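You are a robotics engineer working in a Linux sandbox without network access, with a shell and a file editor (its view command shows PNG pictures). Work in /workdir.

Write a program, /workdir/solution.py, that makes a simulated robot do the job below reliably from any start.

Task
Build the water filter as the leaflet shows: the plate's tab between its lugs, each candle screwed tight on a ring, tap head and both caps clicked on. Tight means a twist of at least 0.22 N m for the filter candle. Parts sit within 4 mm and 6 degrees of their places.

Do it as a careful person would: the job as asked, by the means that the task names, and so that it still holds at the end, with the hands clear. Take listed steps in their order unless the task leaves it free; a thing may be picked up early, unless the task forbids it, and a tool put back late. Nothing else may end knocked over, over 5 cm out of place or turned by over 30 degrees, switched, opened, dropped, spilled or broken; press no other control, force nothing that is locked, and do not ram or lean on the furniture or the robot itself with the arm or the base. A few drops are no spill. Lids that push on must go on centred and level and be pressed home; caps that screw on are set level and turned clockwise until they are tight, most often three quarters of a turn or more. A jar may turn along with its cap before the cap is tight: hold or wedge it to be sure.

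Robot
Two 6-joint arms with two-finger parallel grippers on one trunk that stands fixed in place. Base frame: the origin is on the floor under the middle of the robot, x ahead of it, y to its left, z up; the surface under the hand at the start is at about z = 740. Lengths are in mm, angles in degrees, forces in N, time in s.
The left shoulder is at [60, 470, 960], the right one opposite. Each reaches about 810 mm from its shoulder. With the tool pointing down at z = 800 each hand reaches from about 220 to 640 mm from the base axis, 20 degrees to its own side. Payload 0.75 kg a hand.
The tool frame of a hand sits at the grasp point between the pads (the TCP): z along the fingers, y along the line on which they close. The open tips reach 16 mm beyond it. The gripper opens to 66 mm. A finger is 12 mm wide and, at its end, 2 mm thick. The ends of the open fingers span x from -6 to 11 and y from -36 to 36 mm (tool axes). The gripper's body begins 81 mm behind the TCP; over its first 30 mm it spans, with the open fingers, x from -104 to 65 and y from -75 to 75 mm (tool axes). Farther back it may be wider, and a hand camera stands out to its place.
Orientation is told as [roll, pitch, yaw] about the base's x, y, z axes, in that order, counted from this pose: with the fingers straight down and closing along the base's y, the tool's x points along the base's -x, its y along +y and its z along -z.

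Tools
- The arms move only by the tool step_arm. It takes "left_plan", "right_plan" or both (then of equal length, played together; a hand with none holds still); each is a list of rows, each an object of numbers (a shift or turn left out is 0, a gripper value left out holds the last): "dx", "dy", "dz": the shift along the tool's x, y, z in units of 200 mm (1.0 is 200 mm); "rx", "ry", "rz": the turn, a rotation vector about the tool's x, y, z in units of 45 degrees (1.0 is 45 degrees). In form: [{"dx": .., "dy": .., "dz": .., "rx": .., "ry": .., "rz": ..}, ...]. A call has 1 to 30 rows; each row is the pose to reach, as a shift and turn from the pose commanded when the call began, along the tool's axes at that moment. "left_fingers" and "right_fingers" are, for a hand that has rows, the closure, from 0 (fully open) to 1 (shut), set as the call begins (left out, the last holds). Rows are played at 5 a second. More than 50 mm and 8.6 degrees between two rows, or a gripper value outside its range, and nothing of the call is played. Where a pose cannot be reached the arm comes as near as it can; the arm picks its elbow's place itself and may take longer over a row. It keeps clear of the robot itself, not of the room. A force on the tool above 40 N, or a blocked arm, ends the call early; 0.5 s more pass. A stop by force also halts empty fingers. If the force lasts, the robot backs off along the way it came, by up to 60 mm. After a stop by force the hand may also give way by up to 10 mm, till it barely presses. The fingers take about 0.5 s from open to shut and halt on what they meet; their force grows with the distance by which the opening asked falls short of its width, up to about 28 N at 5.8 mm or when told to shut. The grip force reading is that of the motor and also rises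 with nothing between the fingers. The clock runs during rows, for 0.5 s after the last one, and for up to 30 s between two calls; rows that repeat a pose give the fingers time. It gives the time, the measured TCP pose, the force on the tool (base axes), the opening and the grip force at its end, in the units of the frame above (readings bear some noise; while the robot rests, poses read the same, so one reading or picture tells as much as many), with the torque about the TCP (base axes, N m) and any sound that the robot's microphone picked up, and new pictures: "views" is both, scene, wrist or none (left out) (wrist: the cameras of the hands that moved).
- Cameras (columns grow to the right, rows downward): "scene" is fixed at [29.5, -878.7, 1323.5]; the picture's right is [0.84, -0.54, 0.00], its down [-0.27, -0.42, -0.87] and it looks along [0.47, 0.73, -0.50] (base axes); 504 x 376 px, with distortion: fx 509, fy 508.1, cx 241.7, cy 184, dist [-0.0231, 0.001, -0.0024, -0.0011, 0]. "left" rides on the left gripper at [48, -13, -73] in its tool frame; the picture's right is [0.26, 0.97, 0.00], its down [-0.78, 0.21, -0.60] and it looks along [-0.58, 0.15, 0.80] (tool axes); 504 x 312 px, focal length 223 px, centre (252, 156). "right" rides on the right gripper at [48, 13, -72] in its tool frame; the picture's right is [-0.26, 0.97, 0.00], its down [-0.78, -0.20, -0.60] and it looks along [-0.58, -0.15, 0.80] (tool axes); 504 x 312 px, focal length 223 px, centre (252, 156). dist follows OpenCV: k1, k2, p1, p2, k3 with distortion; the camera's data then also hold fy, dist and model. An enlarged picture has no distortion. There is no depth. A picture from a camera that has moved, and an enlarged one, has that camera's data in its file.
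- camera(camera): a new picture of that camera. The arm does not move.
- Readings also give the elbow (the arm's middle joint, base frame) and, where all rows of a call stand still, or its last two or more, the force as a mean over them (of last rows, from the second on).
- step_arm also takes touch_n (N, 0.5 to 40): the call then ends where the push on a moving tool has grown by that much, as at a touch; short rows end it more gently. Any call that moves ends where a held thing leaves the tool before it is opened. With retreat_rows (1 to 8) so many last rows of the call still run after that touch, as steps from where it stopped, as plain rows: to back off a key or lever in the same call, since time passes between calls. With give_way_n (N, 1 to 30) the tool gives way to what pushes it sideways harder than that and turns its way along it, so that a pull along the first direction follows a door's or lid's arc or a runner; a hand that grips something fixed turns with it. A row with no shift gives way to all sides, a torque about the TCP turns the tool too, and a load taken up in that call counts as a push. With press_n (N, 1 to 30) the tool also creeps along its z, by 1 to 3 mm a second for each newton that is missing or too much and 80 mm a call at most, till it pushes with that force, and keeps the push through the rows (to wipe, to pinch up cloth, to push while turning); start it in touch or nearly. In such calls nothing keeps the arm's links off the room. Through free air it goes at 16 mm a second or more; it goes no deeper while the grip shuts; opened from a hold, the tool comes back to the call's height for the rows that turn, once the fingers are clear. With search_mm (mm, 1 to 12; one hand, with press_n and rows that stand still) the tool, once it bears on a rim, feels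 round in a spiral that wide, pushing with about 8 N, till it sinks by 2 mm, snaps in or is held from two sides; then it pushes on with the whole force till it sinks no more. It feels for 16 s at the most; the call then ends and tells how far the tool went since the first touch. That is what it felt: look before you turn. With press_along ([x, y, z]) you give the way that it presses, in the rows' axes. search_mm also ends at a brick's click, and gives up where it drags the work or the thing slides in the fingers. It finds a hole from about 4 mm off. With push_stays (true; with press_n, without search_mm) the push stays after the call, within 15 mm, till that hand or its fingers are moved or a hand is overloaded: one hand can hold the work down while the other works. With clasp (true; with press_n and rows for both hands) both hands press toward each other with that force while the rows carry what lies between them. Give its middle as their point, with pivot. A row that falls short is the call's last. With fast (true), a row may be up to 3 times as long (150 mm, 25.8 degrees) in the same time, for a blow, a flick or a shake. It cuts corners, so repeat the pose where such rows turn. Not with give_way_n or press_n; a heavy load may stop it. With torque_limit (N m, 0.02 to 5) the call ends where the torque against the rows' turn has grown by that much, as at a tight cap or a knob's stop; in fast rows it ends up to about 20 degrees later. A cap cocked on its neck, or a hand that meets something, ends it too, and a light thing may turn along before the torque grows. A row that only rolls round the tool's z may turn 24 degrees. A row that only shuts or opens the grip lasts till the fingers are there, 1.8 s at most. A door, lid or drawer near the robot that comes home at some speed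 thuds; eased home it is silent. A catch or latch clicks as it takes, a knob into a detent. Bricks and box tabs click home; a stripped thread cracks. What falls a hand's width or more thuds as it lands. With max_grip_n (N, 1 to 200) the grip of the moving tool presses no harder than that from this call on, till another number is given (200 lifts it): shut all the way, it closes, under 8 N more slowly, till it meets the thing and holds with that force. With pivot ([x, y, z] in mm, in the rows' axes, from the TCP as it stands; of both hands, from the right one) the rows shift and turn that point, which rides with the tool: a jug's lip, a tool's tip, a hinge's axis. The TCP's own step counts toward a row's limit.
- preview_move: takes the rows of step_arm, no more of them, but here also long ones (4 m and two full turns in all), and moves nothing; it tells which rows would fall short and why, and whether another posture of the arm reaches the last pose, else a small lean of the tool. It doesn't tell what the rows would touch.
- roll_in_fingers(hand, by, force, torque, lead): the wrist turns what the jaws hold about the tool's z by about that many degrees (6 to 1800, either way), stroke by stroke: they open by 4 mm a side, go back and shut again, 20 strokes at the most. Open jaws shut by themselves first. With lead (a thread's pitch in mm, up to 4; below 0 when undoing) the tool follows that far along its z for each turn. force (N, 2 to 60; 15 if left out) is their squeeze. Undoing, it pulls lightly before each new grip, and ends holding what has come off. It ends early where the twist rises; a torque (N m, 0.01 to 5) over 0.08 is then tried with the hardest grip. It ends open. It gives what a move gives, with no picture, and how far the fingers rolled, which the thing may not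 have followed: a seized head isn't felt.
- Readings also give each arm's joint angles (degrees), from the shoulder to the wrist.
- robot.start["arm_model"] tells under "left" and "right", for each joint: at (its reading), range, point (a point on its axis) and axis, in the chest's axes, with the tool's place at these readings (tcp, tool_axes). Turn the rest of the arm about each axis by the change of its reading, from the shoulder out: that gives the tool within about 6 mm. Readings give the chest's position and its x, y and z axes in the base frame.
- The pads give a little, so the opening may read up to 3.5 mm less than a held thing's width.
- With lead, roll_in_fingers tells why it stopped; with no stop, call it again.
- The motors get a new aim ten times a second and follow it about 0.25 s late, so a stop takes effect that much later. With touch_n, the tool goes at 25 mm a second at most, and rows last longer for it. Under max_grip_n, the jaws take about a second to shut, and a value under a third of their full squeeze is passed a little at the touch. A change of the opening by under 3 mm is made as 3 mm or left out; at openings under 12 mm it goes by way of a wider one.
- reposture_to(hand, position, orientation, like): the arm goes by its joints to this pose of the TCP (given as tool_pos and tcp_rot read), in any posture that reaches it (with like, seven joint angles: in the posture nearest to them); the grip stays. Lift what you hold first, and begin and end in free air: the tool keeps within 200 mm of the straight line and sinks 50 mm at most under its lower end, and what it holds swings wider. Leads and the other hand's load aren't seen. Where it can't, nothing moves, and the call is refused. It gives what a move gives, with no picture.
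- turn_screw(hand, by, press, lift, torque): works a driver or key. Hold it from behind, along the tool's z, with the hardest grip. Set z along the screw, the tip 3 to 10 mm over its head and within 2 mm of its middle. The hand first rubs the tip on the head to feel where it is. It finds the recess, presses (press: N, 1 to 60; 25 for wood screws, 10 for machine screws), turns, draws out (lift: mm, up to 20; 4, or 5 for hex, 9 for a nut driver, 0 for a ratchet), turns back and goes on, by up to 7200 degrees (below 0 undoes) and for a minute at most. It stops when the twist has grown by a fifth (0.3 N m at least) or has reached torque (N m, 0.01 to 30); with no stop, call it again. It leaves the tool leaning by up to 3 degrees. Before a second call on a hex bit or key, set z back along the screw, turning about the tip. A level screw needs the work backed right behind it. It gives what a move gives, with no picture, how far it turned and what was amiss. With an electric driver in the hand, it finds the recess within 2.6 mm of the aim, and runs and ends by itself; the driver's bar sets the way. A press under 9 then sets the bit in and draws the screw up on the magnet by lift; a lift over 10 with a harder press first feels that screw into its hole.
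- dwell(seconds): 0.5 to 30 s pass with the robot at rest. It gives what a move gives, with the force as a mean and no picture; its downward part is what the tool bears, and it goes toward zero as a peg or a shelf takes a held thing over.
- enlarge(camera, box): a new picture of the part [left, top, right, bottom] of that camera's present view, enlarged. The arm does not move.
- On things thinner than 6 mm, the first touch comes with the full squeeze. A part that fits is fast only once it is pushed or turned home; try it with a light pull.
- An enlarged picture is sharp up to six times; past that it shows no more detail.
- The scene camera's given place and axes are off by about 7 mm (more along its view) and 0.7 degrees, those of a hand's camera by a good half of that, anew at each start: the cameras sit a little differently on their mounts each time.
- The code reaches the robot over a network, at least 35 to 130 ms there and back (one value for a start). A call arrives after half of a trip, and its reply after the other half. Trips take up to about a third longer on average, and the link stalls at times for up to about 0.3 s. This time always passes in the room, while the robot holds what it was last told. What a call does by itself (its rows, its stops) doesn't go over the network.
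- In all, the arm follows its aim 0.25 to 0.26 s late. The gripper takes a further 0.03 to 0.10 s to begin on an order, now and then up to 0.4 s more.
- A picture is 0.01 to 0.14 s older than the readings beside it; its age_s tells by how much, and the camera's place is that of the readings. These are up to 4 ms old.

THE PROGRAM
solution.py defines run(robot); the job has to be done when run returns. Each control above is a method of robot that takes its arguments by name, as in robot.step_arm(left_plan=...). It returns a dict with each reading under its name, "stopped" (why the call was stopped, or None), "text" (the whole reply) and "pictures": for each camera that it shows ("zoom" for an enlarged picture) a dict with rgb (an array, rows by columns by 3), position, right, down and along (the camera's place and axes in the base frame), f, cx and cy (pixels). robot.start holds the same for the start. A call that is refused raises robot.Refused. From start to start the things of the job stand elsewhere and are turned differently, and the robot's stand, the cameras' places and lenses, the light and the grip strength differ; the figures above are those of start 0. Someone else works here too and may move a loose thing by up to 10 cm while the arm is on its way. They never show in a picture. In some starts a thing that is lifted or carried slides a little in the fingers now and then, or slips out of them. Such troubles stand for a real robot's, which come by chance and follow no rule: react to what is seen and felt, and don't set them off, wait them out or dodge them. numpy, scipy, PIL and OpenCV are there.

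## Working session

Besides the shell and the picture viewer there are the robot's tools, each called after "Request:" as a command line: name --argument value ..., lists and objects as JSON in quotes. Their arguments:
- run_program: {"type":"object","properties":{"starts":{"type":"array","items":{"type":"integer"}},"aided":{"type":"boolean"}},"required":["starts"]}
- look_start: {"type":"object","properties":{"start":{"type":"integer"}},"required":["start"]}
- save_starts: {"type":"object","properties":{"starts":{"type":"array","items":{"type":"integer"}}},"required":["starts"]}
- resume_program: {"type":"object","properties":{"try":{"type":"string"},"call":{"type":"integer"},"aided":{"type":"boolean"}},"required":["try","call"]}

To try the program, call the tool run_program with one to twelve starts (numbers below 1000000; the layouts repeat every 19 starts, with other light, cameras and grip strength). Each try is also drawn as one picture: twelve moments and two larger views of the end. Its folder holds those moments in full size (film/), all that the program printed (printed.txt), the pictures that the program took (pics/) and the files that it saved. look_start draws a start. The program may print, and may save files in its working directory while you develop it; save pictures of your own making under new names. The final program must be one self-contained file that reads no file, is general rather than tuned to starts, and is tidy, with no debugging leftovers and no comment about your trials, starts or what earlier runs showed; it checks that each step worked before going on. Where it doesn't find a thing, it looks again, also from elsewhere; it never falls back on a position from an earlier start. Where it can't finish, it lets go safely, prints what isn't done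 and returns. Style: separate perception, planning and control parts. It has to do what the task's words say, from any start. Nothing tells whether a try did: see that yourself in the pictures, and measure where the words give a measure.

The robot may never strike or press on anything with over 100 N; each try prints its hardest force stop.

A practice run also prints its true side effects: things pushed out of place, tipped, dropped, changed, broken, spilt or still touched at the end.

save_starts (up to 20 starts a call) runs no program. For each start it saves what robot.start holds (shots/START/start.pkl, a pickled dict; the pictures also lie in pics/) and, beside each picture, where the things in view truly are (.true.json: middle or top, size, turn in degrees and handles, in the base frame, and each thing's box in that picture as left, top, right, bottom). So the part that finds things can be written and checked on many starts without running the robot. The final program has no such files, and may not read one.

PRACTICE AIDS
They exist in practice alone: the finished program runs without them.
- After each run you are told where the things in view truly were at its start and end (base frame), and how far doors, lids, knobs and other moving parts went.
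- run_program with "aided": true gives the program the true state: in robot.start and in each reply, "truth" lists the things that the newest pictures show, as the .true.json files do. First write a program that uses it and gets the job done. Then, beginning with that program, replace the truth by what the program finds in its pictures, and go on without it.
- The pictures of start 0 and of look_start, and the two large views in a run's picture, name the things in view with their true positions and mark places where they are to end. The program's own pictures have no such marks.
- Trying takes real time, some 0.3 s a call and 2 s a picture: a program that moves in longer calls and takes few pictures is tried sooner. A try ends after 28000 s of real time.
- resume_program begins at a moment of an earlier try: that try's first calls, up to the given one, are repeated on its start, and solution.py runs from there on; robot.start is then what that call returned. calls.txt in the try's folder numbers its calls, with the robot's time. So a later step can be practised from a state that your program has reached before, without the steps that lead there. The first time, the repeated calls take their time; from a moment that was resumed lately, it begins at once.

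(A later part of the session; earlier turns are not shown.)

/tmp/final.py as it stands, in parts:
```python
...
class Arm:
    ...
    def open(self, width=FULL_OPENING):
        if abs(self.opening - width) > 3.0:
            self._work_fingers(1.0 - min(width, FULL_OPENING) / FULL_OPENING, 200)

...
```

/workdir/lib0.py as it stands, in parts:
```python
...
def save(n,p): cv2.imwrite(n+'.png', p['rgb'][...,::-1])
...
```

```bash
cd /workdir && cat src2/haul.py; grep -n "def drag" -A45 src2/work.py src2/move.py | head -90
```

```text
from plan import *
from scipy.ndimage import gaussian_filter1d
from scipy.sparse import csgraph, csr_matrix

# =============================================================================
# Planning: sliding the tank, which is too heavy to carry, to where one arm can reach all over it
# =============================================================================

TANK_RADIUS, TRAY = 89.0, (vec(80.0, -39.0), vec(164.5, 39.0))
LANE_GRID = np.arange(-120.0, 111.0, 10.0), np.arange(-720.0, 201.0, 10.0), np.arange(0.0, 360.0, 7.5)


def footprint_gap(points):
    """How far points in the tank's frame are from the ground that it covers."""
    to_tray = np.linalg.norm(points - np.clip(points, *TRAY), axis=-1)
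    return np.minimum(np.linalg.norm(points, axis=-1) - TANK_RADIUS, to_tray)


def site_cost(room, arm, T):
    """How awkward it would be to build on the tank at this pose; infinite unless it stands wholly on the table."""
    middle, socket = span(arm, apply(T, [np.zeros(3), SOCKET]))
    on_table = room.on_board(apply(T, SHAPES["tank"].hull))[:, 1].max() < -BOARD_HALF[1] - 4.0
    backed = room.on_board(apply(T, SOCKET))[0] > -BOARD_HALF[0] - 20.0
    return abs(middle - 375.0) + max(abs(socket - 380.0) - 70.0, 0.0) if on_table and backed else np.inf


def is_building_site(room, arm, tank):
    return tank.lean < 1.5 and site_cost(room, arm, tank.pose) < 55.0


class Lane:
    """The cheapest way for the tank to a building site, round what is fixed and through few loose parts."""

    def __init__(self, room, builder, arms):
        self.room, self.tank = room, room.the("tank")
        x, y, yaw = np.meshgrid(*LANE_GRID, indexing="ij")
        self.states = np.stack([x, y, yaw], -1).reshape(-1, 3)
        spots = apply(room.board, self.states * [1.0, 1.0, 0.0])
        toll = 1.0 + np.maximum(np.min([span(arm, spots) for arm in arms], axis=0) - 670.0, 0.0) / 15.0
        held = [part for part in room.parts for _, stay in room.holders
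                if norm((place_of(stay.pose) - part.centre)[:2]) < 8.0]
        self.loose = [part for part in room.parts if part is not self.tank and part not in held]
        gaps = self._gaps(room.things([self.tank, *self.loose]) + [room.leaflet], self.states)
        toll += 2.0 * ramp(gaps, 32.0, 8.0) ** 2 + 30.0 * ramp(gaps, 8.0, 0.0)
        for part in self.loose:
            in_the_way = ramp(self._gaps([(part.shape, part.pose)], self.states), 30.0, 12.0)
            toll += in_the_way * (0.8 + 3.0 * (part.kind in KEYED))
        self.path = self._cheapest(toll, builder, np.abs(span(builder, spots) - 375.0) < 30.0)

    def _gaps(self, things, states):
        """For each state (x, y and turn in the board's frame) how far the tank is from the nearest thing."""
        gaps = np.full(len(states), 60.0)
        for shape, T in things:
            outline = outline_of(shape, inverse(self.room.board) @ T)
            near = np.nonzero((np.abs(states[:, :2] - outline.mean(0)) < np.ptp(outline, axis=0) / 2 + 230.0).all(1))[0]
            cosine, sine = np.cos(np.radians(states[near, 2])), np.sin(np.radians(states[near, 2]))
            for point in np.vstack([outline, outline.mean(0)]):
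                dx, dy = (point - states[near, :2]).T
                from_tank = np.c_[cosine * dx + sine * dy, cosine * dy - sine * dx]
                gaps[near] = np.minimum(gaps[near], footprint_gap(from_tank))
        return gaps

    def _cheapest(self, toll, builder, in_reach):
        number = np.arange(len(toll)).reshape([len(axis) for axis in LANE_GRID])
        here, there, costs = [], [], []
        for step in [step for step in itertools.product((-1, 0, 1), repeat=3) if step > (0, 0, 0)]:
            a, b = number.ravel(), np.roll(number, step, (0, 1, 2)).ravel()
            joined_up = np.abs(self.states[a, :2] - self.states[b, :2]).max(1) < 15.0
            here, there = here + [a[joined_up]], there + [b[joined_up]]
            length = norm(step[:2]) + 1.0 * abs(step[2]) if any(step[:2]) else 3.0
            costs.append(5.0 * length * (toll[here[-1]] + toll[there[-1]]))
        graph = csr_matrix((np.concatenate(costs), (np.concatenate(here), np.concatenate(there))), (len(toll),) * 2)
        T = inverse(self.room.board) @ self.tank.pose
        start = np.r_[T[:2, 3], yaw_of(T)]
        from_start = self.states - start
        first = np.argmin(np.linalg.norm(from_start[:, :2], axis=1) + np.abs(wrap(from_start[:, 2])))
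        totals, previous = csgraph.dijkstra(graph, False, first, return_predecessors=True)
        ends = np.nonzero(in_reach & (self.states[:, 1] < -BOARD_HALF[1] - TANK_RADIUS))[0]
        totals = totals[ends] + 40.0 * toll[ends]
        best = np.inf, None
        for k in np.argsort(totals):
            if totals[k] < best[0]:
                extra = site_cost(self.room, builder, shifted(self.pose_at(self.states[ends[k]]), [0.0, 14.0, 0.0]))
                best = min(best, (totals[k] + 4.0 * extra + 1000.0 * (extra > 30.0), ends[k]), key=lambda end: end[0])
        if best[1] is None:
            raise Setback("there is no place to build the filter")
        way = [best[1]]
        while previous[way[-1]] >= 0:
            way.append(previous[way[-1]])
        path = np.vstack([start, self.states[way[-2::-1]]])
        path[:, 2] = np.degrees(np.unwrap(np.radians(path[:, 2])))
        return np.vstack([gaussian_filter1d(path, 1.3, axis=0, mode="nearest")[1:-1], path[-1]])

    def pose_at(self, state):
        """The tank's pose in a state, at the height at which it stands now."""
        return slid(pose(UP * self.room.ground(place_of(self.tank.pose), 40.0)),
                    self.room.board @ pose([*state[:2], 0.0], rot_z(state[2])))

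    def blockers(self):
        """The loose parts that are in the way."""
        return [part for part in self.loose if self._gaps([(part.shape, part.pose)], self.path).min() < 12.0]

    def ground_taken(self):
        return [(self.tank.shape, self.pose_at(state)) for state in [*self.path[:-1:4], self.path[-1]]]

    def on_step(self, T):
        """Whether the tank would hang over the board's edge at this pose."""
        ys = self.room.on_board(apply(T, self.tank.shape.hull))[:, 1]
        return self.room.on_board(place_of(T))[1] < 45.0 - BOARD_HALF[1] and ys.max() > -BOARD_HALF[1] - 4.0

    def _stretch(self, arm, grasp, poses, elbow):
        """The cost of each step for as long as the arm can go along with this grasp."""
        before, q, costs = self.tank.pose, posture(arm, self.tank.pose @ grasp.pose), []
        for T in poses:
            last, q = q, posture(arm, T @ grasp.pose)
            if q is None or q[2] < elbow or np.abs(q - last).max() > 20.0:
                break
            pull = unit(place_of(T) - place_of(before))
            lever = unit((T[:3, :3] @ place_of(grasp.pose)) * [1.0, 1.0, 0.0])
            costs.append(5.0 * (1.0 - pull @ lever) + 8.0 * norm(np.cross(pull, lever)) + 0.3 * max(0.0, 60.0 - q[2]))
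            before = T
        return costs

    def next_drag(self, arms):
        """The arm, the grasp and the tank's poses for the best first stretch of the lane."""
        room, tank, best = self.room, self.tank, (np.inf, None)
        poses = [self.pose_at(state) for state in self.path]
        stops = [200.0 / n * (n < len(poses)) + 30.0 * self.on_step(T) for n, T in enumerate(poses, 1)]
        for elbow in LEAST_ELBOWS:
            for arm in arms:
                for cost, grasp in ways_to_take(room, arm, tank, tank.pose, rise=0.0, elbow=elbow):
                    steps = self._stretch(arm, grasp, poses[:14 if grasp.tilt > 40.0 else 40], elbow)
                    options = [(0.5 * cost + np.mean(steps[:n]) + stops[n - 1], n)
                               for n in range(min(3, len(poses)), len(steps) + 1)]
                    for total, n in sorted(options):
                        if total >= best[0]:
                            break
                        if reach_cost(room, arm, tank, poses[n - 1], grasp, 0.0, elbow - 6.0) is not None:
                            best = total, (arm, grasp, poses[:n])
            if best[1] is not None:
                return best[1]
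        raise Setback("no arm can slide the tank from where it is")
src2/work.py:197:    def drag(self, arm, grasp, poses):
src2/work.py-198-        """Slides the tank through some poses; the hand makes up for how it turns between the fingers."""
src2/work.py-199-        tank = self.room.the("tank")
src2/work.py-200-        self.take_hold(arm, tank, grasp)
src2/work.py-201-        slip = pose()
src2/work.py-202-        for first in range(0, len(poses), 4):
src2/work.py-203-            self.heave(arm, [T @ inverse(slip) @ grasp.pose for T in poses[first:first + 4]])
src2/work.py-204-            self.check_grip(arm)
src2/work.py-205-            self.watcher.measure_in_hand(arm)
src2/work.py-206-            slip = inverse(slid(poses[0], arm.tool @ inverse(grasp.pose))) @ slid(poses[0], arm.tool @ arm.in_hand)
src2/work.py-207-        self.leave_tank(arm)
src2/work.py-208-
src2/work.py-209-    def leave_tank(self, arm):
src2/work.py-210-        T = arm.tool @ arm.in_hand
src2/work.py-211-        rest = slid(pose(UP * self.room.ground(place_of(T))), T)
src2/work.py-212-        self.lower(arm, slid(rest @ arm.grasp.pose, arm.tool), UP, 2.0)
src2/work.py-213-        self.let_go(arm, slid(rest, arm.tool @ arm.in_hand), LOOSE)
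src2/work.py-214-
src2/work.py-215-    # ----- fitting
src2/work.py-216-
src2/work.py-217-    def measure_filter(self, arm, datum, steady):
src2/work.py-218-        """Measures one part of the filter and has the others follow it."""
src2/work.py-219-        before, stay = datum.pose, datum.stay
src2/work.py-220-        found = self.watcher.measure(arm, datum, 12.0, steady)
src2/work.py-221-        if datum.stay is not stay:
src2/work.py-222-            self.room.move_stack(before, datum.pose, [datum])
src2/work.py-223-        return found
src2/work.py-224-
src2/work.py-225-    def gauge(self, arm):
src2/work.py-226-        """Measures a clear part in the hand over the dark board, against which alone its rim shows well."""
src2/work.py-227-        for goal in dark_goals(self.room, arm, arm.held):
src2/work.py-228-            if way_as_held(self.room, arm, goal) is not None and self.hold_over(arm, goal):
src2/work.py-229-                return
src2/work.py-230-
src2/work.py-231-    def hover(self, arm, seat):
src2/work.py-232-        """Brings the held part to high over its seat, and makes sure of where the filter stands."""
src2/work.py-233-        datum, clear = self.room.datum(), arm.held.shape.clear
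src2/work.py-234-        if clear:
src2/work.py-235-            self.gauge(arm)
src2/work.py-236-        self.hold_over(arm, seat_goal(self.room, seat))
src2/work.py-237-        share = self.watcher.share_seen(arm, datum, arm.tool)
src2/work.py-238-        if share > 0.15 and not self.measure_filter(arm, datum, 4.0 if clear else 2.0) and share > 0.3:
src2/work.py-239-            self.lose_filter()
src2/work.py-240-        goal = self.room.seat_pose(seat)
src2/work.py-241-        arm.settle(shifted(aligned(arm, goal, seat.kind not in KEYED), axis_of(goal) * seat.rise), 1.5, 2)
src2/work.py-242-
```

```bash
cd /workdir && python3 - <<'E'
import json,glob,os,re
from PIL import Image, ImageDraw
d='runs/075_start159'
num=lambda p:int(os.path.basename(p).split('_')[0])
rt=[p for p in sorted(glob.glob(d+'/pics/*_right.png'),key=num) if 100<num(p)<1150]
print([num(p) for p in rt])
sel=rt[::2][:48]
W,H=252,156
im=Image.new('RGB',(W*6,H*8))
for k,p in enumerate(sel):
    t=Image.open(p).convert('RGB').resize((W,H)); ImageDraw.Draw(t).text((3,3),str(num(p)),fill=(255,255,0))
    im.paste(t,(k%6*W,k//6*H))
im.save('m159.png')
E
```

```text
[180, 183, 209, 221, 224, 238, 247, 249, 263, 273, 275, 290, 299, 301, 315, 327, 329, 342, 352, 354, 368, 380, 382, 394, 405, 407, 419, 428, 430, 443, 453, 455, 468, 479, 481, 493, 505, 507, 519, 528, 530, 543, 552, 554, 566, 576, 578, 591, 602, 604, 617, 628, 630, 643, 653, 655, 668, 678, 680, 694, 703, 705, 718, 729, 731, 745, 756, 758, 771, 783, 785, 797, 808, 810, 823, 835, 837, 850, 861, 863, 875, 887, 889, 901, 913, 915, 927, 942, 944, 956, 959, 982, 997, 999, 1005, 1018, 1020, 1022, 1024, 1031, 1043, 1045, 1058, 1100, 1102, 1104, 1106, 1115, 1119, 1121, 1125, 1127, 1129, 1131, 1133, 1135, 1145]
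```

View /workdir/m159.png

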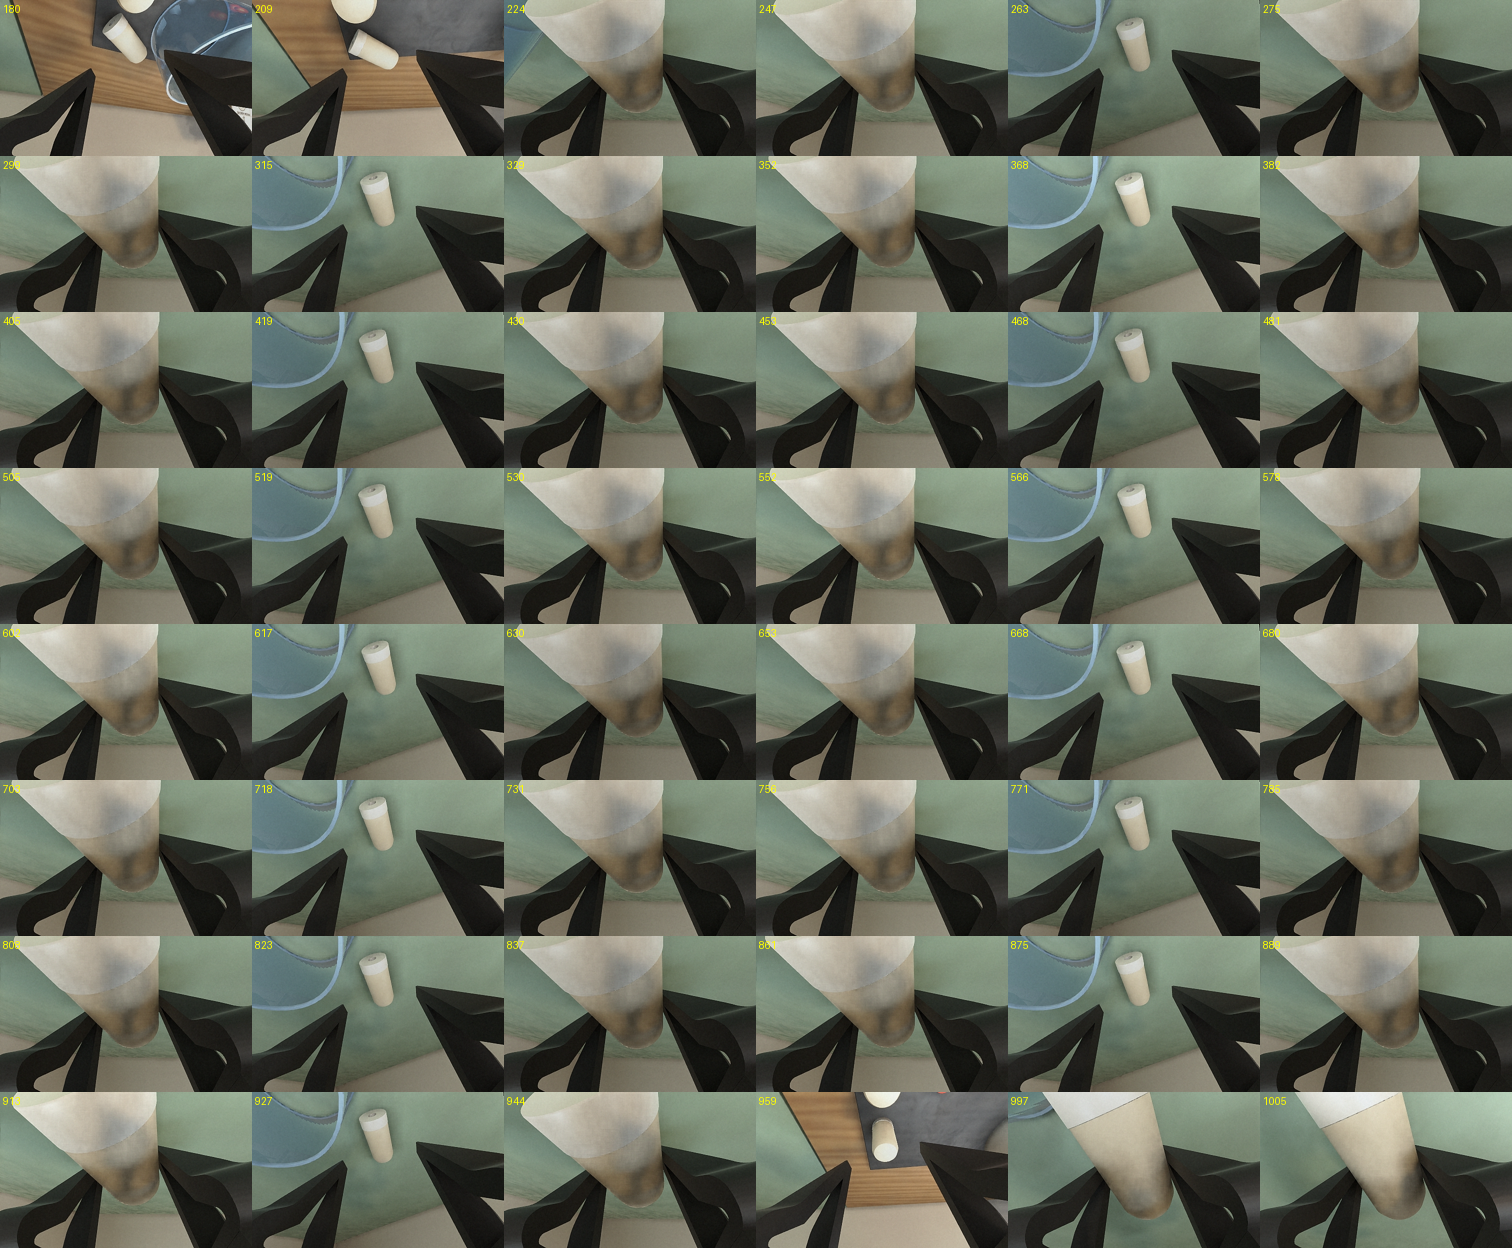

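```bash
cd /workdir; grep -n "ATTEMPTS *=" src2/*.py; sed -n 150,290p src2/plan.py
```

```text
src2/job.py:7:ATTEMPTS = 8
def best_transfer(room, arm, part, ways, goal):
    best = None
    for cost, grasp in ways:
        if best is not None and cost >= best.cost:
            break
        way = goal.way(room, arm, part, grasp)
        if way is not None and (best is None or cost + way[0] < best.cost):
            best = Transfer(cost + way[0], arm, grasp, goal, way[1])
    return best


def is_tall(shape):
    return shape.hull[:, 2].max() > 80.0


def crowding(room, part):
    """The loose parts that stand near enough to a part to keep a hand from it, the tall and the near ones first."""
    def gap(other):
        return norm((other.centre - part.centre)[:2]) - other.shape.rings[:, 2].max() - 50.0 * is_tall(other.shape)

    loose = [other for other in room.parts if other is not part and other not in room.stack()]
    return sorted((other for other in loose if gap(other) < 50.0), key=gap)


def free_spots(room, part, lean=0.0):
    """Level places on the board and on the table beside it where the part fits, each with its gap to other things."""
    radius = part.shape.size + 10.0 if 45.0 < lean < 135.0 else part.shape.rings[:, 2].max()
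    x, y = np.meshgrid(np.arange(-270.0, 151.0, 10.0), np.arange(-1000.0, 401.0, 10.0))
    x, y = x.ravel(), y.ravel()
    foot = min(radius, 25.0) + 8.0
    to_edges = np.sort(BOARD_HALF - np.abs(np.c_[x, y]))
    on_board = (to_edges[:, 0] > foot) & (to_edges[:, 1] > radius)
    beside = (y < -BOARD_HALF[1] - radius - 15.0) & (y > TABLE_SEAM + foot + 15.0) & (x > TABLE_FRONT + 20.0 + radius)
    beside |= (y < TABLE_SEAM - foot - 15.0) & (x > NEXT_FRONT + 30.0 + radius)
    spots = apply(room.board, np.c_[x, y, np.where(on_board, 0.0, TABLE_TOP - BOARD_TOP)][on_board | beside])
    gaps = np.full(len(spots), 60.0)
    strays, low = room.strays(), [other.shape for other in room.parts if not other.seat and not is_tall(other.shape)]
    for k, (shape, T) in enumerate([*strays, *room.things([part]), *room.reserved]):
        outline = outline_of(shape, T)
        offsets = spots[:, None, :2] - outline
        sides = np.roll(outline, -1, axis=0) - outline
        inside = (sides[:, 0] * offsets[..., 1] - sides[:, 1] * offsets[..., 0] > 0.0).all(1)
        crowds = shape is SHAPES["tank"] or is_tall(part.shape) and shape in low
        elbow_room = 25.0 * crowds + 100.0 * (k < len(strays))
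        gaps = np.minimum(gaps, np.linalg.norm(offsets, axis=2).min(1) * ~inside - radius - elbow_room)
    return spots[gaps > 7.0], gaps[gaps > 7.0]


def spread_out(spots, costs, apart, count):
    """The cheapest spots that lie some way apart."""
    chosen = []
    for k in np.argsort(costs):
        if len(chosen) < count and all(norm(spots[k] - spots[j]) >= apart for j in chosen):
            chosen.append(k)
    return chosen


def span(arm, points):
    return np.linalg.norm((points - arm.linkage.shoulder)[..., :2], axis=-1)


def fits_at(room, part, T, gap=6.0):
    skin = apply(T, part.shape.skin)
    return gap_to(room.obstacles([part]), skin, np.zeros(len(skin))) > gap


def seat_goal(room, seat):
    most_tilt = 7.0 if seat.screws else 21.0 if seat.clicks or seat.kind == "barrel" else 41.0
    return Goal(room.seat_pose(seat), seat.kind not in KEYED, seat.rise, most_tilt)


def grasp_in_seat(room, arm, part, seat):
    """The best grasp with which to press or screw a part that has entered its seat."""
    most_tilt = seat_goal(room, seat).most_tilt
    ways = ways_to_take(room, arm, part, part.pose, [grasp for grasp in GRASPS[part.kind] if grasp.tilt <= most_tilt])
    if not ways:
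        raise Setback(f"the {part.kind} cannot be taken where it sits")
    return ways[0][1]


def resting_goals(room, arm, builder, part, lean, count):
    """Goals for a part at this lean, where the arm can leave it and the builder can take it."""
    spots, gaps = free_spots(room, part, lean)
    costs = np.maximum(span(builder, spots), 450.0) + 1.5 * np.maximum(span(arm, spots) - 580.0, 0.0) - 1.5 * gaps
    costs += 0.1 * np.linalg.norm(spots - part.centre, axis=1) + 2.0 * np.maximum(300.0 - span(builder, spots), 0.0)
    may_roll = not is_tall(part.shape) and part.kind in OTHER_RESTS
    exposure = np.maximum(ROLLING_ROOM - room.to_edge(spots), 0.0) * may_roll
    for k in spread_out(spots, costs + 1.5 * exposure, 70.0 if lean else 35.0, count):
        for yaw in range(0, 360, 30) if lean or part.kind in KEYED else [0]:
            T = rest_pose(part.shape, spots[k], lean, yaw)
            if fits_at(room, part, T):
                yield Goal(T, part.kind not in KEYED, penalty=0.1 * exposure[k])


def dark_goals(room, arm, part):
    """Goals on the board with as much bare board round them as there is."""
    spots, gaps = free_spots(room, part)
    insets = (BOARD_HALF - np.abs(room.on_board(spots)[:, :2])).min(1)
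    costs = np.maximum(span(arm, spots), 450.0) - 2.0 * np.minimum(insets, 130.0) - 2.0 * gaps
    return [Goal(rest_pose(part.shape, spots[k]), True) for k in spread_out(spots, costs, 50.0, 5) if insets[k] > 0.0]


def next_transfer(room, arms, builder, part, goal):
    """The transfer that brings a part to its goal, or else to a rest from which the way there is shorter; or None.

    With no goal, the part is to stand upright at a rest where the builder can take it with ease.
    """
    near = [arm for arm in arms if span(arm, part.centre) < 900.0]
    for elbow in LEAST_ELBOWS:
        ways = {arm: ways_to_take(room, arm, part, part.pose, elbow=elbow) for arm in near}
        if any(ways.values()):
            break
    direct = goal and best_transfer(room, builder, part, ways.get(builder, []), goal)
    if direct is not None and direct.cost < 30.0:
        return direct
    best = (np.inf, None) if direct is None else (direct.cost - 12.0, direct)
    for lean in sorted((0.0, *OTHER_RESTS.get(part.kind, ()))):
        if best[1] is not None and lean or lean > part.lean + 15.0:
            break
        for arm in [arm for arm in ways if ways[arm]]:
            for rest in resting_goals(room, arm, builder, part, lean, 3 if lean else 6):
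                first = best_transfer(room, arm, part, ways[arm], rest)
                if first is not None and first.cost < best[0]:
                    onward = rest.penalty + onward_cost(room, builder, part, rest.pose, goal)
                    best = min(best, (first.cost + onward, first), key=lambda option: option[0])
    return best[1]


def onward_cost(room, builder, part, T, goal):
    """The cost of the builder's next transfer from pose T, or a high one that grows with what is left to do."""
    lean = angle_between(axis_of(T), UP)
    ways = ways_to_take(room, builder, part, T)
    if lean < 1.0 and goal is None and ways:
        return ways[0][0]
    if lean < 1.0 and goal is not None:
        onward = best_transfer(room, builder, part, ways, goal)
        if onward is not None:
            return onward.cost
    costs = [cost for cost, grasp in ways if grasp.tilt < 56.0]
    return 100.0 + lean + min(costs, default=50.0 + span(builder, place_of(T)) / 5.0)
```

```bash
cd /workdir && python3 - <<'E'
import json,glob,os,re
from PIL import Image, ImageDraw
d='runs/075_start159'
num=lambda p:int(os.path.basename(p).split('_')[0])
rt=[p for p in sorted(glob.glob(d+'/pics/*_right.png')+glob.glob(d+'/pics/*_left.png'),key=num) if 940<num(p)<1260]
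print([num(p) for p in rt])
sel=rt[:42]
W,H=252,156
im=Image.new('RGB',(W*6,H*7))
for k,p in enumerate(sel):
    t=Image.open(p).convert('RGB').resize((W,H)); ImageDraw.Draw(t).text((3,3),os.path.basename(p)[:-4],fill=(255,255,0))
    im.paste(t,(k%6*W,k//6*H))
im.save('m159b.png')
E
sed -n 1,196p src2/work.py
```

```text
[942, 944, 956, 959, 982, 997, 999, 1005, 1018, 1020, 1022, 1024, 1031, 1043, 1045, 1058, 1100, 1102, 1104, 1106, 1115, 1119, 1121, 1125, 1127, 1129, 1131, 1133, 1135, 1145, 1155, 1157, 1159, 1161, 1163, 1165, 1167, 1178, 1180, 1182, 1184, 1186, 1205, 1231, 1245]
from move import *

# =============================================================================
# Control: taking, carrying and fitting parts
# =============================================================================

GRIP = {"ring": 6.0}  # N, for parts that the full grip would squash
TANK_DRAG = 4.0  # N that it takes to slide the tank
PLAY = {"barrel": 1.5, "lid": 1.5, "dust cap": 3.5}  # mm by which a fitted part can slide freely across the filter
PITCH, THREAD, STROKE = 2.0, 1080.0, 240.0  # a candle's mm a turn and degrees in all, and the degrees of one stroke
TIGHT = 0.34  # N m above the twist of a candle that runs free, which leaves a margin over the 0.22 that are asked for

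# Shifts and turns of a part, one after the other, when it lands on the rim of its seat.
PECKS = ([np.zeros(6)] * 2
         + [np.r_[bearing(a) * 1.5, 0.0, 0.0, 1.5 * (-1) ** k] for k, a in enumerate((0, 180, 120, 300, 240, 60))]
         + [np.r_[bearing(a) * 3.0, 0.0, 0.0, 0.0] for a in (0, 180, 90, 270, 45, 225, 135, 315)])


def aligned(arm, goal, any_turn):
    """The tool pose near the present one that has the held part at the goal pose."""
    held = (arm.tool @ arm.in_hand)[:3, :3]
    R = rot_between(held[:, 2], axis_of(goal)) @ held if any_turn else goal[:3, :3]
    return pose(place_of(goal), R) @ inverse(arm.in_hand)


def height_over(arm, T, axis):
    return float((place_of(arm.tool) - place_of(T)) @ axis)


class Worker(Scout):
    """The two arms at work. The right one builds; the left one brings what the right cannot reach."""

    # ----- taking

    def confirm(self, arm, part, slack, steady):
        """Measures a part that is about to be taken; a plan that was made for it holds only if it has kept still."""
        before = part.pose
        if not self.watcher.measure(arm, part, slack):
            part.lost = True
            raise Setback(f"the {part.kind} is not where it was")
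        change = difference(part.pose @ part.stay.middle, before @ part.stay.middle)
        if norm(change[:3]) > steady or angle_between(axis_of(part.pose), axis_of(before)) > steady:
            raise Setback(f"the {part.kind} has moved")

    def review(self, part):
        """Looks from above whether a part and its tall neighbours are still where they were."""
        arm = self.arm_for(part.centre)
        self.look_at(arm, part, max(240.0, 2.4 * part.shape.size))
        part.renew()
        self.confirm(arm, part, 20.0, 30.0)
        for neighbour in self.watcher.missing_neighbours(arm, part.centre):
            neighbour.lost = True
        self.find_lost()

    def approach(self, arm, part, grasp):
        """Goes to just before a grasp, measuring the part from afar and from close by where the camera shows it."""
        tool, slack = part.pose @ grasp.pose, 15.0
        arm.open()
        for distance in (min(2.0 * part.shape.size - 30.0, 130.0), min(part.shape.size + 20.0, 75.0)):
            q = posture(arm, shifted(tool, -axis_of(tool) * distance))
            if distance > 60.0 and q is not None and free_gap(self.room, arm, q) > 6.0:
                self.travel(arm, q)
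                self.confirm(arm, part, slack, 0.7 * slack)
                slack = 10.0
                break
        self.travel(arm, posture(arm, grasp.drawn_back(part.pose @ grasp.pose)))
        in_view = self.watcher.share_seen(arm, part, arm.tool) > 0.25
        if in_view:
            self.confirm(arm, part, slack, 0.7 * slack)
        arm.settle(grasp.drawn_back(part.pose @ grasp.pose), 1.5, 3)
        arm.open(grasp.opening)
        if in_view and self.watcher.share_seen(arm, part, arm.tool) > 0.2:
            self.confirm(arm, part, 8.0, 3.0)

    def take_hold(self, arm, part, grasp):
        self.approach(arm, part, grasp)
        tool = part.pose @ grasp.pose
        arm.glide(tool, step=8.0)
        arm.settle(tool, 0.8, 2)
        arm.shut(GRIP.get(part.kind, 200))
        arm.take(part, grasp)
        self.check_grip(arm)
        if arm.opening > grasp.width + (4.0 if grasp.on_wall else 1.5):
            self.let_go(arm, part.pose, LOOSE)
            raise Setback(f"the {part.kind} is askew between the fingers")

    def check_grip(self, arm):
        """Makes sure that the part is between the fingers; if it is not, it counts as lost."""
        part, width = arm.held, arm.grasp.width
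        if not max(0.7 * width - 3.0, arm.empty_opening + 0.4) < arm.opening < width + 8.0:
            arm.release()
            self.lose(part, arm.tool @ arm.in_hand)
            raise Setback(f"the {part.kind} is not between the fingers")

    def lose(self, part, T):
        """Counts a part that has left the hand at pose T as lost, somewhere about the place below."""
        foot = apply(T, part.shape.skin)[:, 2].min()
        part.expect(shifted(T, -UP * max(foot - self.room.support(place_of(T)), 0.0)), LOOSE)
        part.lost = True

    def pick(self, arm, part, grasp, rise=0.0):
        self.take_hold(arm, part, grasp)
        lifted = shifted(arm.tool, UP * max(rise, 45.0))
        arm.glide(lifted, step=8.0)
        self.check_grip(arm)
        arm.trim += np.clip(arm.line(lifted)[-1] - arm.joints, -1.5, 1.5)
        self.watcher.measure_in_hand(arm)

    # ----- carrying and leaving

    def hold_over(self, arm, goal):
        """Carries the held part to high above its goal."""
        way = way_as_held(self.room, arm, goal)
        if way is None:
            raise Setback(f"the {arm.held.kind} cannot be brought to its place as it is held")
        self.travel(arm, arm.linkage.inverse(shifted(way[1], UP * goal.rise)))
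        self.check_grip(arm)
        return self.watcher.measure_in_hand(arm)

    def lower(self, arm, T, axis, beyond=7.0):
        """Goes down the axis, past pose T if need be, till the tool is held up; returns its height over T then."""
        aim = height = height_over(arm, T, axis)
        free = max(arm.force @ axis, 0.0)
        while height - aim < (2.5 if arm.force @ axis > free + 9.0 else 5.0) and height > -beyond:
            aim -= 2.5
            arm.glide(shifted(T, axis * aim))
            height = height_over(arm, T, axis)
        return height

    def let_go(self, arm, expected, spread):
        """Opens the fingers with no push on the part, and draws them back."""
        arm.held.expect(expected, spread)
        arm.release()
        arm.glide(arm.grasp.drawn_back(arm.tool), step=10.0)

    def set_down(self, arm, goal):
        self.hold_over(arm, goal)
        tool = aligned(arm, goal.pose, goal.any_turn)
        arm.glide(shifted(tool, UP * 8.0), step=8.0)
        arm.settle(shifted(tool, UP * 6.0), 1.5, 1)
        self.lower(arm, tool, UP)
        rest = slid(tool @ arm.in_hand, arm.tool @ arm.in_hand)
        self.let_go(arm, rest, STANDING if angle_between(axis_of(rest), UP) < 1.0 else LOOSE)

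    def put_away(self, arm):
        """Sets the held part down on any free place to which it can be brought as it is held."""
        part = arm.held
        if part.kind == "tank":
            return self.leave_tank(arm)
        for lean in (0.0, *OTHER_RESTS.get(part.kind, ())):
            for goal in resting_goals(self.room, arm, self.right, part, lean, 10):
                if way_as_held(self.room, arm, goal) is not None:
                    return self.set_down(arm, goal)
        return self.let_down(arm)

    def let_down(self, arm):
        """Lowers the held part straight down till it rests on something, and leaves it there."""
        part = arm.held
        with contextlib.suppress(Setback):
            self.lower(arm, shifted(arm.tool, UP * (TABLE_TOP - lowest(arm, arm.joints))), UP)
        self.let_go(arm, arm.tool @ arm.in_hand, LOOSE)
        part.lost = True

    def shove(self, part):
        """Pushes a part along the table to where it can be taken; tells whether there was a way to."""
        plan = plan_shove(self.room, self.arms, part)
        if plan is not None:
            arm, opening, (coming, start, end, going), T = plan
            arm.open(opening)
            self.travel(arm, posture(arm, coming))
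            arm.settle(coming, 1.0, 3)
            part.expect(T, LOOSE)
            part.lost = True
            arm.glide(start, step=8.0)
            arm.settle(start, 1.5, 2)
            arm.glide(end, step=4.0)
            arm.glide(going, step=10.0)
        return plan is not None

    # ----- moving the tank

    def heave(self, arm, poses):
        """Goes through some poses with the tank in tow, and goes on after a stop that only friction has caused."""
        path = [arm.linkage.inverse(T) for T in poses]
        for _ in range(3):
            if any(q is None for q in path):
                raise Setback(f"the tank is beyond the {arm.side} arm's reach")
            onward = unit((place_of(poses[-1]) - place_of(arm.tool)) * [1.0, 1.0, 0.0])
            try:
                return arm.follow(path, push=onward * TANK_DRAG + UP * 2.0)
            except Setback:
                self.check_grip(arm)
                nearest = int(np.argmin([np.abs(q - arm.joints).max() for q in path]))
                path = path[min(nearest + 1, len(path) - 1):]
        raise Setback("the tank is stuck")
```

View /workdir/m159b.png

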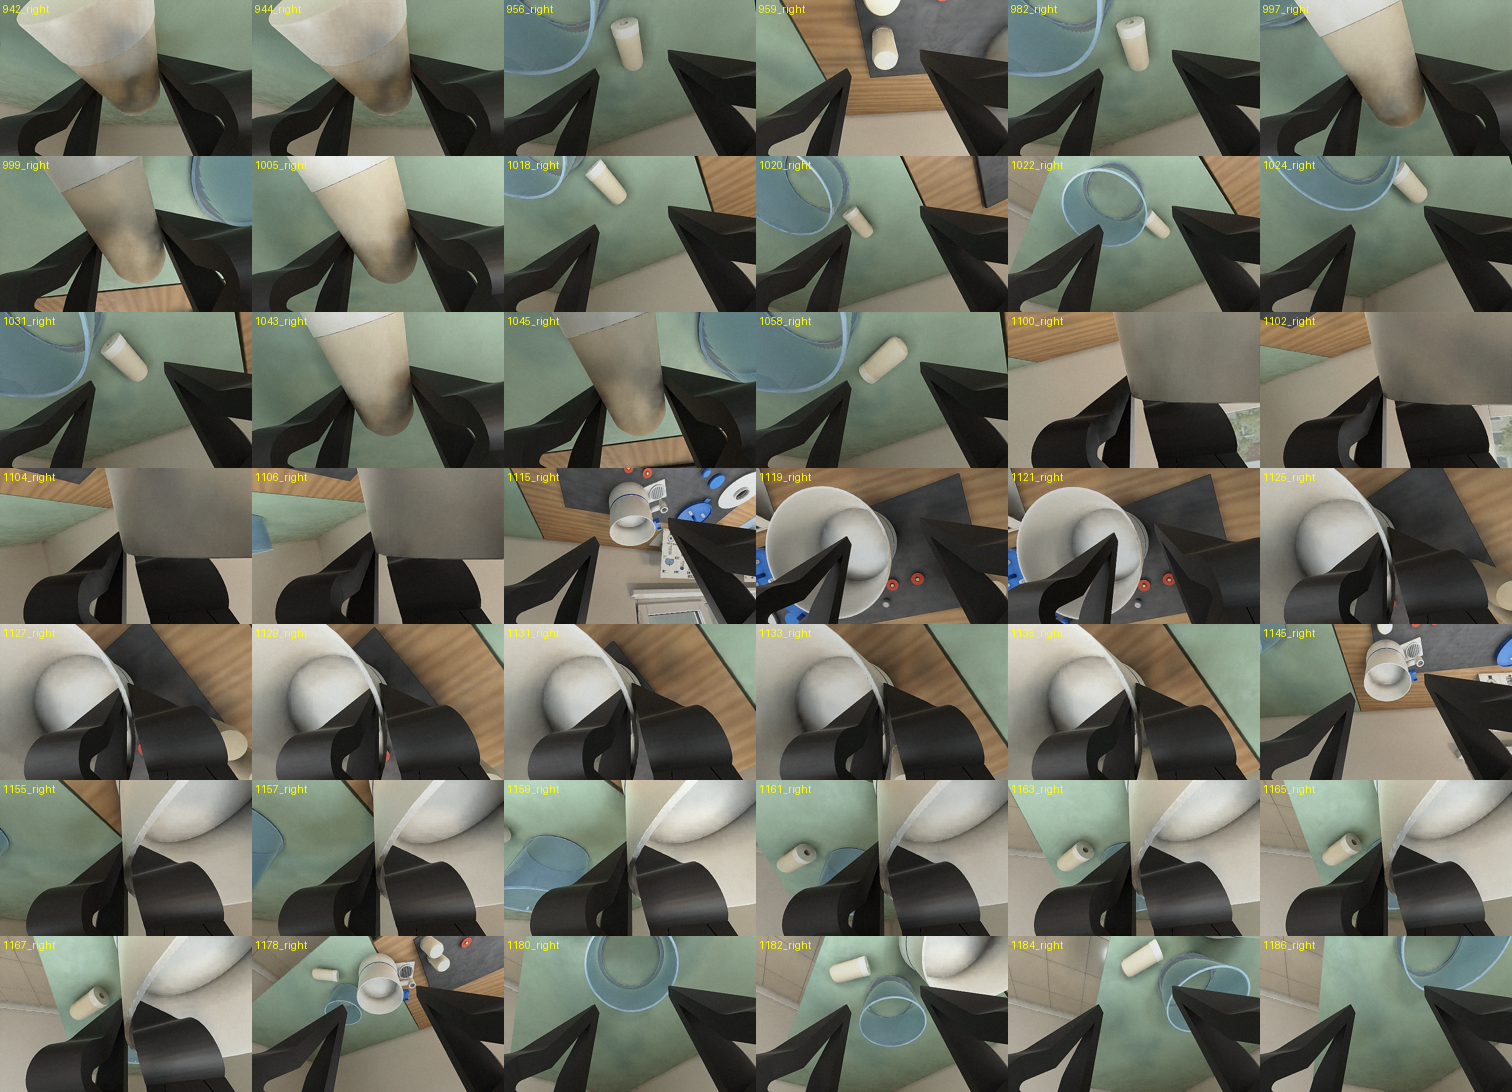

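```bash
cd /workdir && ls *.py | tr '\n' ' '; echo; sed -n 984,1100p runs/075_start159/calls.txt | awk '{printf "%s:%s:%s ", $1,$2,substr($4,1,4)}'; echo; sed -n 1,149p src2/plan.py
```

```text
build.py built_1800.py built_2005.py built_2120.py built_2300.py chk.py dimfit.py ed.py em.py em2.py em3.py exp.py final.py fr.py harness_solution.py jx.py lagfit.py lib0.py lint.py mont.py offs.py rect.py solution.py t1.py t2.py t3.py t_board.py t_clear.py t_haul.py t_lane.py t_seed.py 
984:1501.9:step 985:1502.0:came 986:1504.0:step 987:1505.0:step 988:1506.0:step 989:1507.0:step 990:1508.0:step 991:1509.0:step 992:1510.0:step 993:1511.0:step 994:1512.2:step 995:1514.3:step 996:1520.6:step 997:1520.7:enla 998:1521.0:came 999:1526.5:step 1000:1526.6:enla 1001:1527.9:step 1002:1528.0:enla 1003:1528.4:enla 1004:1531.0:step 1005:1532.0:step 1006:1533.0:step 1007:1534.1:step 1008:1536.3:step 1009:1536.4:enla 1010:1543.8:step 1011:1543.8:enla 1012:1546.3:step 1013:1548.1:step 1014:1549.2:repo 1015:1551.5:step 1016:1553.3:step 1017:1554.3:repo 1018:1556.0:step 1019:1556.0:enla 1020:1558.6:step 1021:1560.3:step 1022:1561.4:repo 1023:1562.8:step 1024:1562.9:enla 1025:1565.5:step 1026:1566.8:step 1027:1568.4:step 1028:1569.4:step 1029:1570.6:step 1030:1572.8:step 1031:1582.2:step 1032:1584.0:step 1033:1584.0:enla 1034:1587.5:step 1035:1588.7:step 1036:1591.3:step 1037:1592.5:step 1038:1594.3:step 1039:1594.3:came 1040:1596.8:step 1041:1596.9:came 1042:1599.1:step 1043:1599.2:came 1044:1601.1:step 1045:1601.2:came 1046:1602.8:step 1047:1603.7:step 1048:1604.7:step 1049:1605.9:step 1050:1608.3:step 1051:1609.5:step 1052:1613.0:step 1053:1613.0:enla 1054:1613.6:came 1055:1621.9:step 1056:1622.0:enla 1057:1624.3:step 1058:1624.4:came 1059:1626.0:step 1060:1626.1:came 1061:1629.0:step 1062:1630.2:step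 1063:1632.0:step 1064:1632.1:came 1065:1635.0:step 1066:1635.1:came 1067:1637.4:step 1068:1637.5:came 1069:1639.8:step 1070:1639.9:came 1071:1642.3:step 1072:1642.4:came 1073:1644.4:step 1074:1644.5:came 1075:1646.0:step 1076:1647.0:step 1077:1647.9:step 1078:1649.1:step 1079:1651.5:step 1080:1652.7:step 1081:1657.8:step 1082:1657.8:enla 1083:1658.7:came 1084:1664.2:step 1085:1664.3:enla 1086:1666.1:step 1087:1667.1:step 1088:1668.3:step 1089:1670.9:step 1090:1671.9:step 1091:1673.1:step 1092:1674.9:step 1093:1675.0:came 1094:1677.4:step 1095:1677.5:came 1096:1679.7:step 1097:1679.8:came 1098:1682.2:step 1099:1682.3:came 1100:1684.5:step 
from room import *

# =============================================================================
# Planning: grasps, seats and places to set things down
# =============================================================================

FINGERTIP, PAD_MIDDLE, WALL_THICKNESS = 16.4, 3.0, 3.4
ROLLING_ROOM = 180.0  # a part that drops or topples this far from the table's edge seldom rolls off
SHOVE = 90.0  # how far a part is pushed when it lies where no hand can take it
HAND_ROOM = Shape([("", (0, 0), [(0, 0), (110, 0), (110, 1), (0, 1)])])
LEAST_ELBOWS = 42.0, 34.0  # as a rule and in need: a straight arm reads its own friction as a large force


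class Grasp:
    """A tool pose in a part's frame. Grasps of one family differ only by a turn about the part's axis."""

    def __init__(self, family, T, width, penalty=0.0):
        self.family, self.pose, self.width, self.penalty = family, T, width, penalty
        self.tilt = angle_between(axis_of(T), -UP)
        self.opening = min(max(width + 18.0, 36.0), FULL_OPENING)
        self.on_wall = width == WALL_THICKNESS

    def drawn_back(self, tool):
        """The tool pose from which the fingers come: straight over a wall, or else back along the fingers."""
        return shifted(tool, axis_of(tool @ inverse(self.pose)) * 60.0 if self.on_wall else -axis_of(tool) * 50.0)


def tool_at(point, depth, azimuth, tilt, across=PAD_MIDDLE):
    """The tool pose that has a point between its pads, at some depth behind the fingertips."""
    R = tool_axes(azimuth, tilt)
    return pose(point - R @ [across, 0.0, FINGERTIP - depth], R)


def top_grasps(lowest, depth, width, most=55, across=PAD_MIDDLE, penalty=0.0):
    """Grasps across a round part from above, with the fingertips down to the given height on it."""
    tilts = [tilt for tilt in range(-55, 56, 5) if abs(tilt) <= most and (tilt % 10 == 0 or abs(tilt) > 30)]
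    heights = {tilt: lowest + depth * bearing(tilt)[0] + 5.0 * abs(bearing(tilt)[1]) for tilt in tilts}
    return [Grasp(("top", lowest, tilt), tool_at(UP * heights[tilt], depth, azimuth, tilt, across), width, penalty)
            for tilt in tilts for azimuth in range(0, 360, 15)]


def body_grasps(height, depth, width, tilts=(20, 35, 45, 55, 70, 90, 110, 135, 150), penalty=0.0):
    """Grasps across a round part at a slant, to turn it over."""
    return [Grasp(("body", height, side * tilt), tool_at(UP * height, depth, azimuth, side * tilt), width, penalty)
            for tilt in tilts for side in (-1, 1) for azimuth in range(0, 360, 15)]


def wall_grasps(radius, top, depth, tilts, skip=0, penalty=0.0):
    """Grasps on the wall of an open vessel that lean along the rim; the pads lie along the chord that they cover."""
    grasps = []
    for tilt, side in itertools.product(tilts, (-1, 1)):
        height, chord = top - depth / 2 * bearing(tilt)[0], side * (90.0 - 7.0 * min(tilt / 52.0, 1.0) ** 3)
        for angle in range(skip, 361 - max(skip, 1), 10):
            tool = tool_at(bearing(angle) * radius + UP * height, depth / 2, angle + chord, tilt)
            grasps.append(Grasp(("wall", side, tilt), tool, WALL_THICKNESS, penalty))
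    return grasps


WALL_TILTS = (-30, -15, 0, 15, 25, 35, 45)
GRASPS = {
    "tank": (wall_grasps(79.8, 185.0, 44.0, WALL_TILTS, 40) + wall_grasps(79.8, 185.0, 28.0, [52], 40, penalty=6.0)
             + wall_grasps(79.8, 185.0, 23.0, [58], 40, penalty=12.0)),
    "barrel": wall_grasps(80.0, 135.0, 26.0, [*WALL_TILTS, 52]),
    "plate": top_grasps(27.0, 16.0, 13.4),
    "lid": top_grasps(15.0, 7.0, 55.6),
    "ring": top_grasps(-1.5, 3.8, 34.0, most=40) + top_grasps(0.3, 2.0, 34.0, most=30, penalty=3.0),
    "candle": (top_grasps(62.0, 18.0, 47.8, most=0, across=0.0) + body_grasps(62.0, 16.0, 47.8)
               + body_grasps(32.0, 13.0, 47.8, (135, 144), 10.0) + body_grasps(78.0, 13.0, 47.8, (36, 45), 10.0)),
    "strainer": top_grasps(35.5, 3.5, 47.0) + body_grasps(26.0, 12.0, 56.4),
    "dust cap": top_grasps(2.5, 5.0, 56.0) + body_grasps(8.0, 5.0, 56.0),
    "tap head": top_grasps(13.5, 5.0, 29.4) + body_grasps(18.0, 6.0, 29.4),
    "vent cap": top_grasps(2.5, 6.0, 22.0) + body_grasps(8.0, 6.0, 22.0),
}


def reach_cost(room, arm, part, T, grasp, rise=40.0, elbow=LEAST_ELBOWS[0], deck=0.0):
    """How awkward it is to hold the part at pose T with this grasp, and to come and go; None if it can't be done."""
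    tool = T @ grasp.pose
    tilt = angle_between(axis_of(tool), -UP)
    if tilt > (60.0 if part.kind == "tank" else 57.0) or abs(tool[2, 1]) > 0.45:
        return None
    postures = [posture(arm, X) for X in (tool, shifted(tool, UP * rise), grasp.drawn_back(tool))]
    if any(q is None or q[2] < elbow - 6.0 for q in postures):
        return None
    if postures[0][2] < elbow or np.ptp(postures, axis=0).max() > 60.0:
        return None
    obstacles, fingers = room.obstacles([part]), 2 * len(FINGER_BALLS)
    points, radii = arm_balls(arm, postures[0], grasp.opening)
    above = points[:, 2] - radii - room.ground(points)
    if min(above[:fingers].min(), (points[:fingers, 2] - radii[:fingers]).min() - deck) < -1.2:
        return None
    points[:fingers, 2] += 6.0
    gap = min(above[fingers:].min() - 3.0, gap_to(obstacles, points, radii, 18.0))
    if gap > 2.5:
        gap = min(gap, gap_to([(part.shape, T)], points[fingers:], radii[fingers:], 18.0),
                  gap_to(obstacles, *arm_balls(arm, postures[2], grasp.opening), 18.0))
    if gap <= 2.5:
        return None
    bent, (twist, bend, roll) = min(q[2] for q in postures), postures[0][3:]
    at_elbow = 0.25 * max(0.0, 70.0 - bent) + 0.6 * max(0.0, 48.0 - bent)
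    at_wrist = 0.03 * abs(twist) + 0.3 * max(0.0, 30.0 - bend) + 0.015 * abs(roll) + 0.1 * max(0.0, abs(roll) - 130.0)
    return grasp.penalty + 18.0 - gap + 0.12 * tilt + 12.0 * abs(tool[2, 1]) + at_elbow + at_wrist


def ways_to_take(room, arm, part, T, grasps=None, **limits):
    """The grasps that work on the part at pose T, with their costs, best first."""
    deck = room.support(place_of(T))
    deck *= deck > BOARD_TOP
    costs = [(reach_cost(room, arm, part, T, grasp, deck=deck, **limits), grasp)
             for grasp in grasps or GRASPS[part.kind]]
    return sorted([way for way in costs if way[0] is not None], key=lambda way: way[0])


class Goal:
    """Where a part is to go: a pose, or any turn of it about its own axis."""

    def __init__(self, T, any_turn, rise=40.0, most_tilt=180.0, penalty=0.0):
        self.pose, self.any_turn, self.rise, self.most_tilt, self.penalty = T, any_turn, rise, most_tilt, penalty
        self.known = {}

    def way(self, room, arm, part, grasp):
        """The cost and the tool pose of the best way to get there with this grasp, or None."""
        key = arm.side, grasp.family if self.any_turn else grasp
            poses = [self.pose @ pose(R=rot_z(a)) for a in (range(0, 360, 15) if self.any_turn else [0])]
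            ways = [(reach_cost(room, arm, part, T, grasp, self.rise), T @ grasp.pose)
                    for T in poses if grasp.tilt <= self.most_tilt]
            self.known[key] = min([way for way in ways if way[0] is not None], key=lambda way: way[0], default=None)


def way_as_held(room, arm, goal):
    """The way to a goal for a part as it lies in the hand; the fingers may touch down a little before it does."""
    grasp = Grasp(None, inverse(arm.in_hand), arm.grasp.width)
    for height in (0.0, 3.0, 6.0):
        raised = Goal(shifted(goal.pose, UP * height), goal.any_turn, goal.rise, goal.most_tilt + 6.0)
        way = raised.way(room, arm, arm.held, grasp)
        if way is not None:
            return way
    return None


class Transfer:
    """One arm takes a part with a grasp and brings it to a goal, where the tool has the given pose."""

    def __init__(self, cost, arm, grasp, goal, tool):
        self.cost, self.arm, self.grasp, self.goal, self.tool = cost, arm, grasp, goal, tool
```

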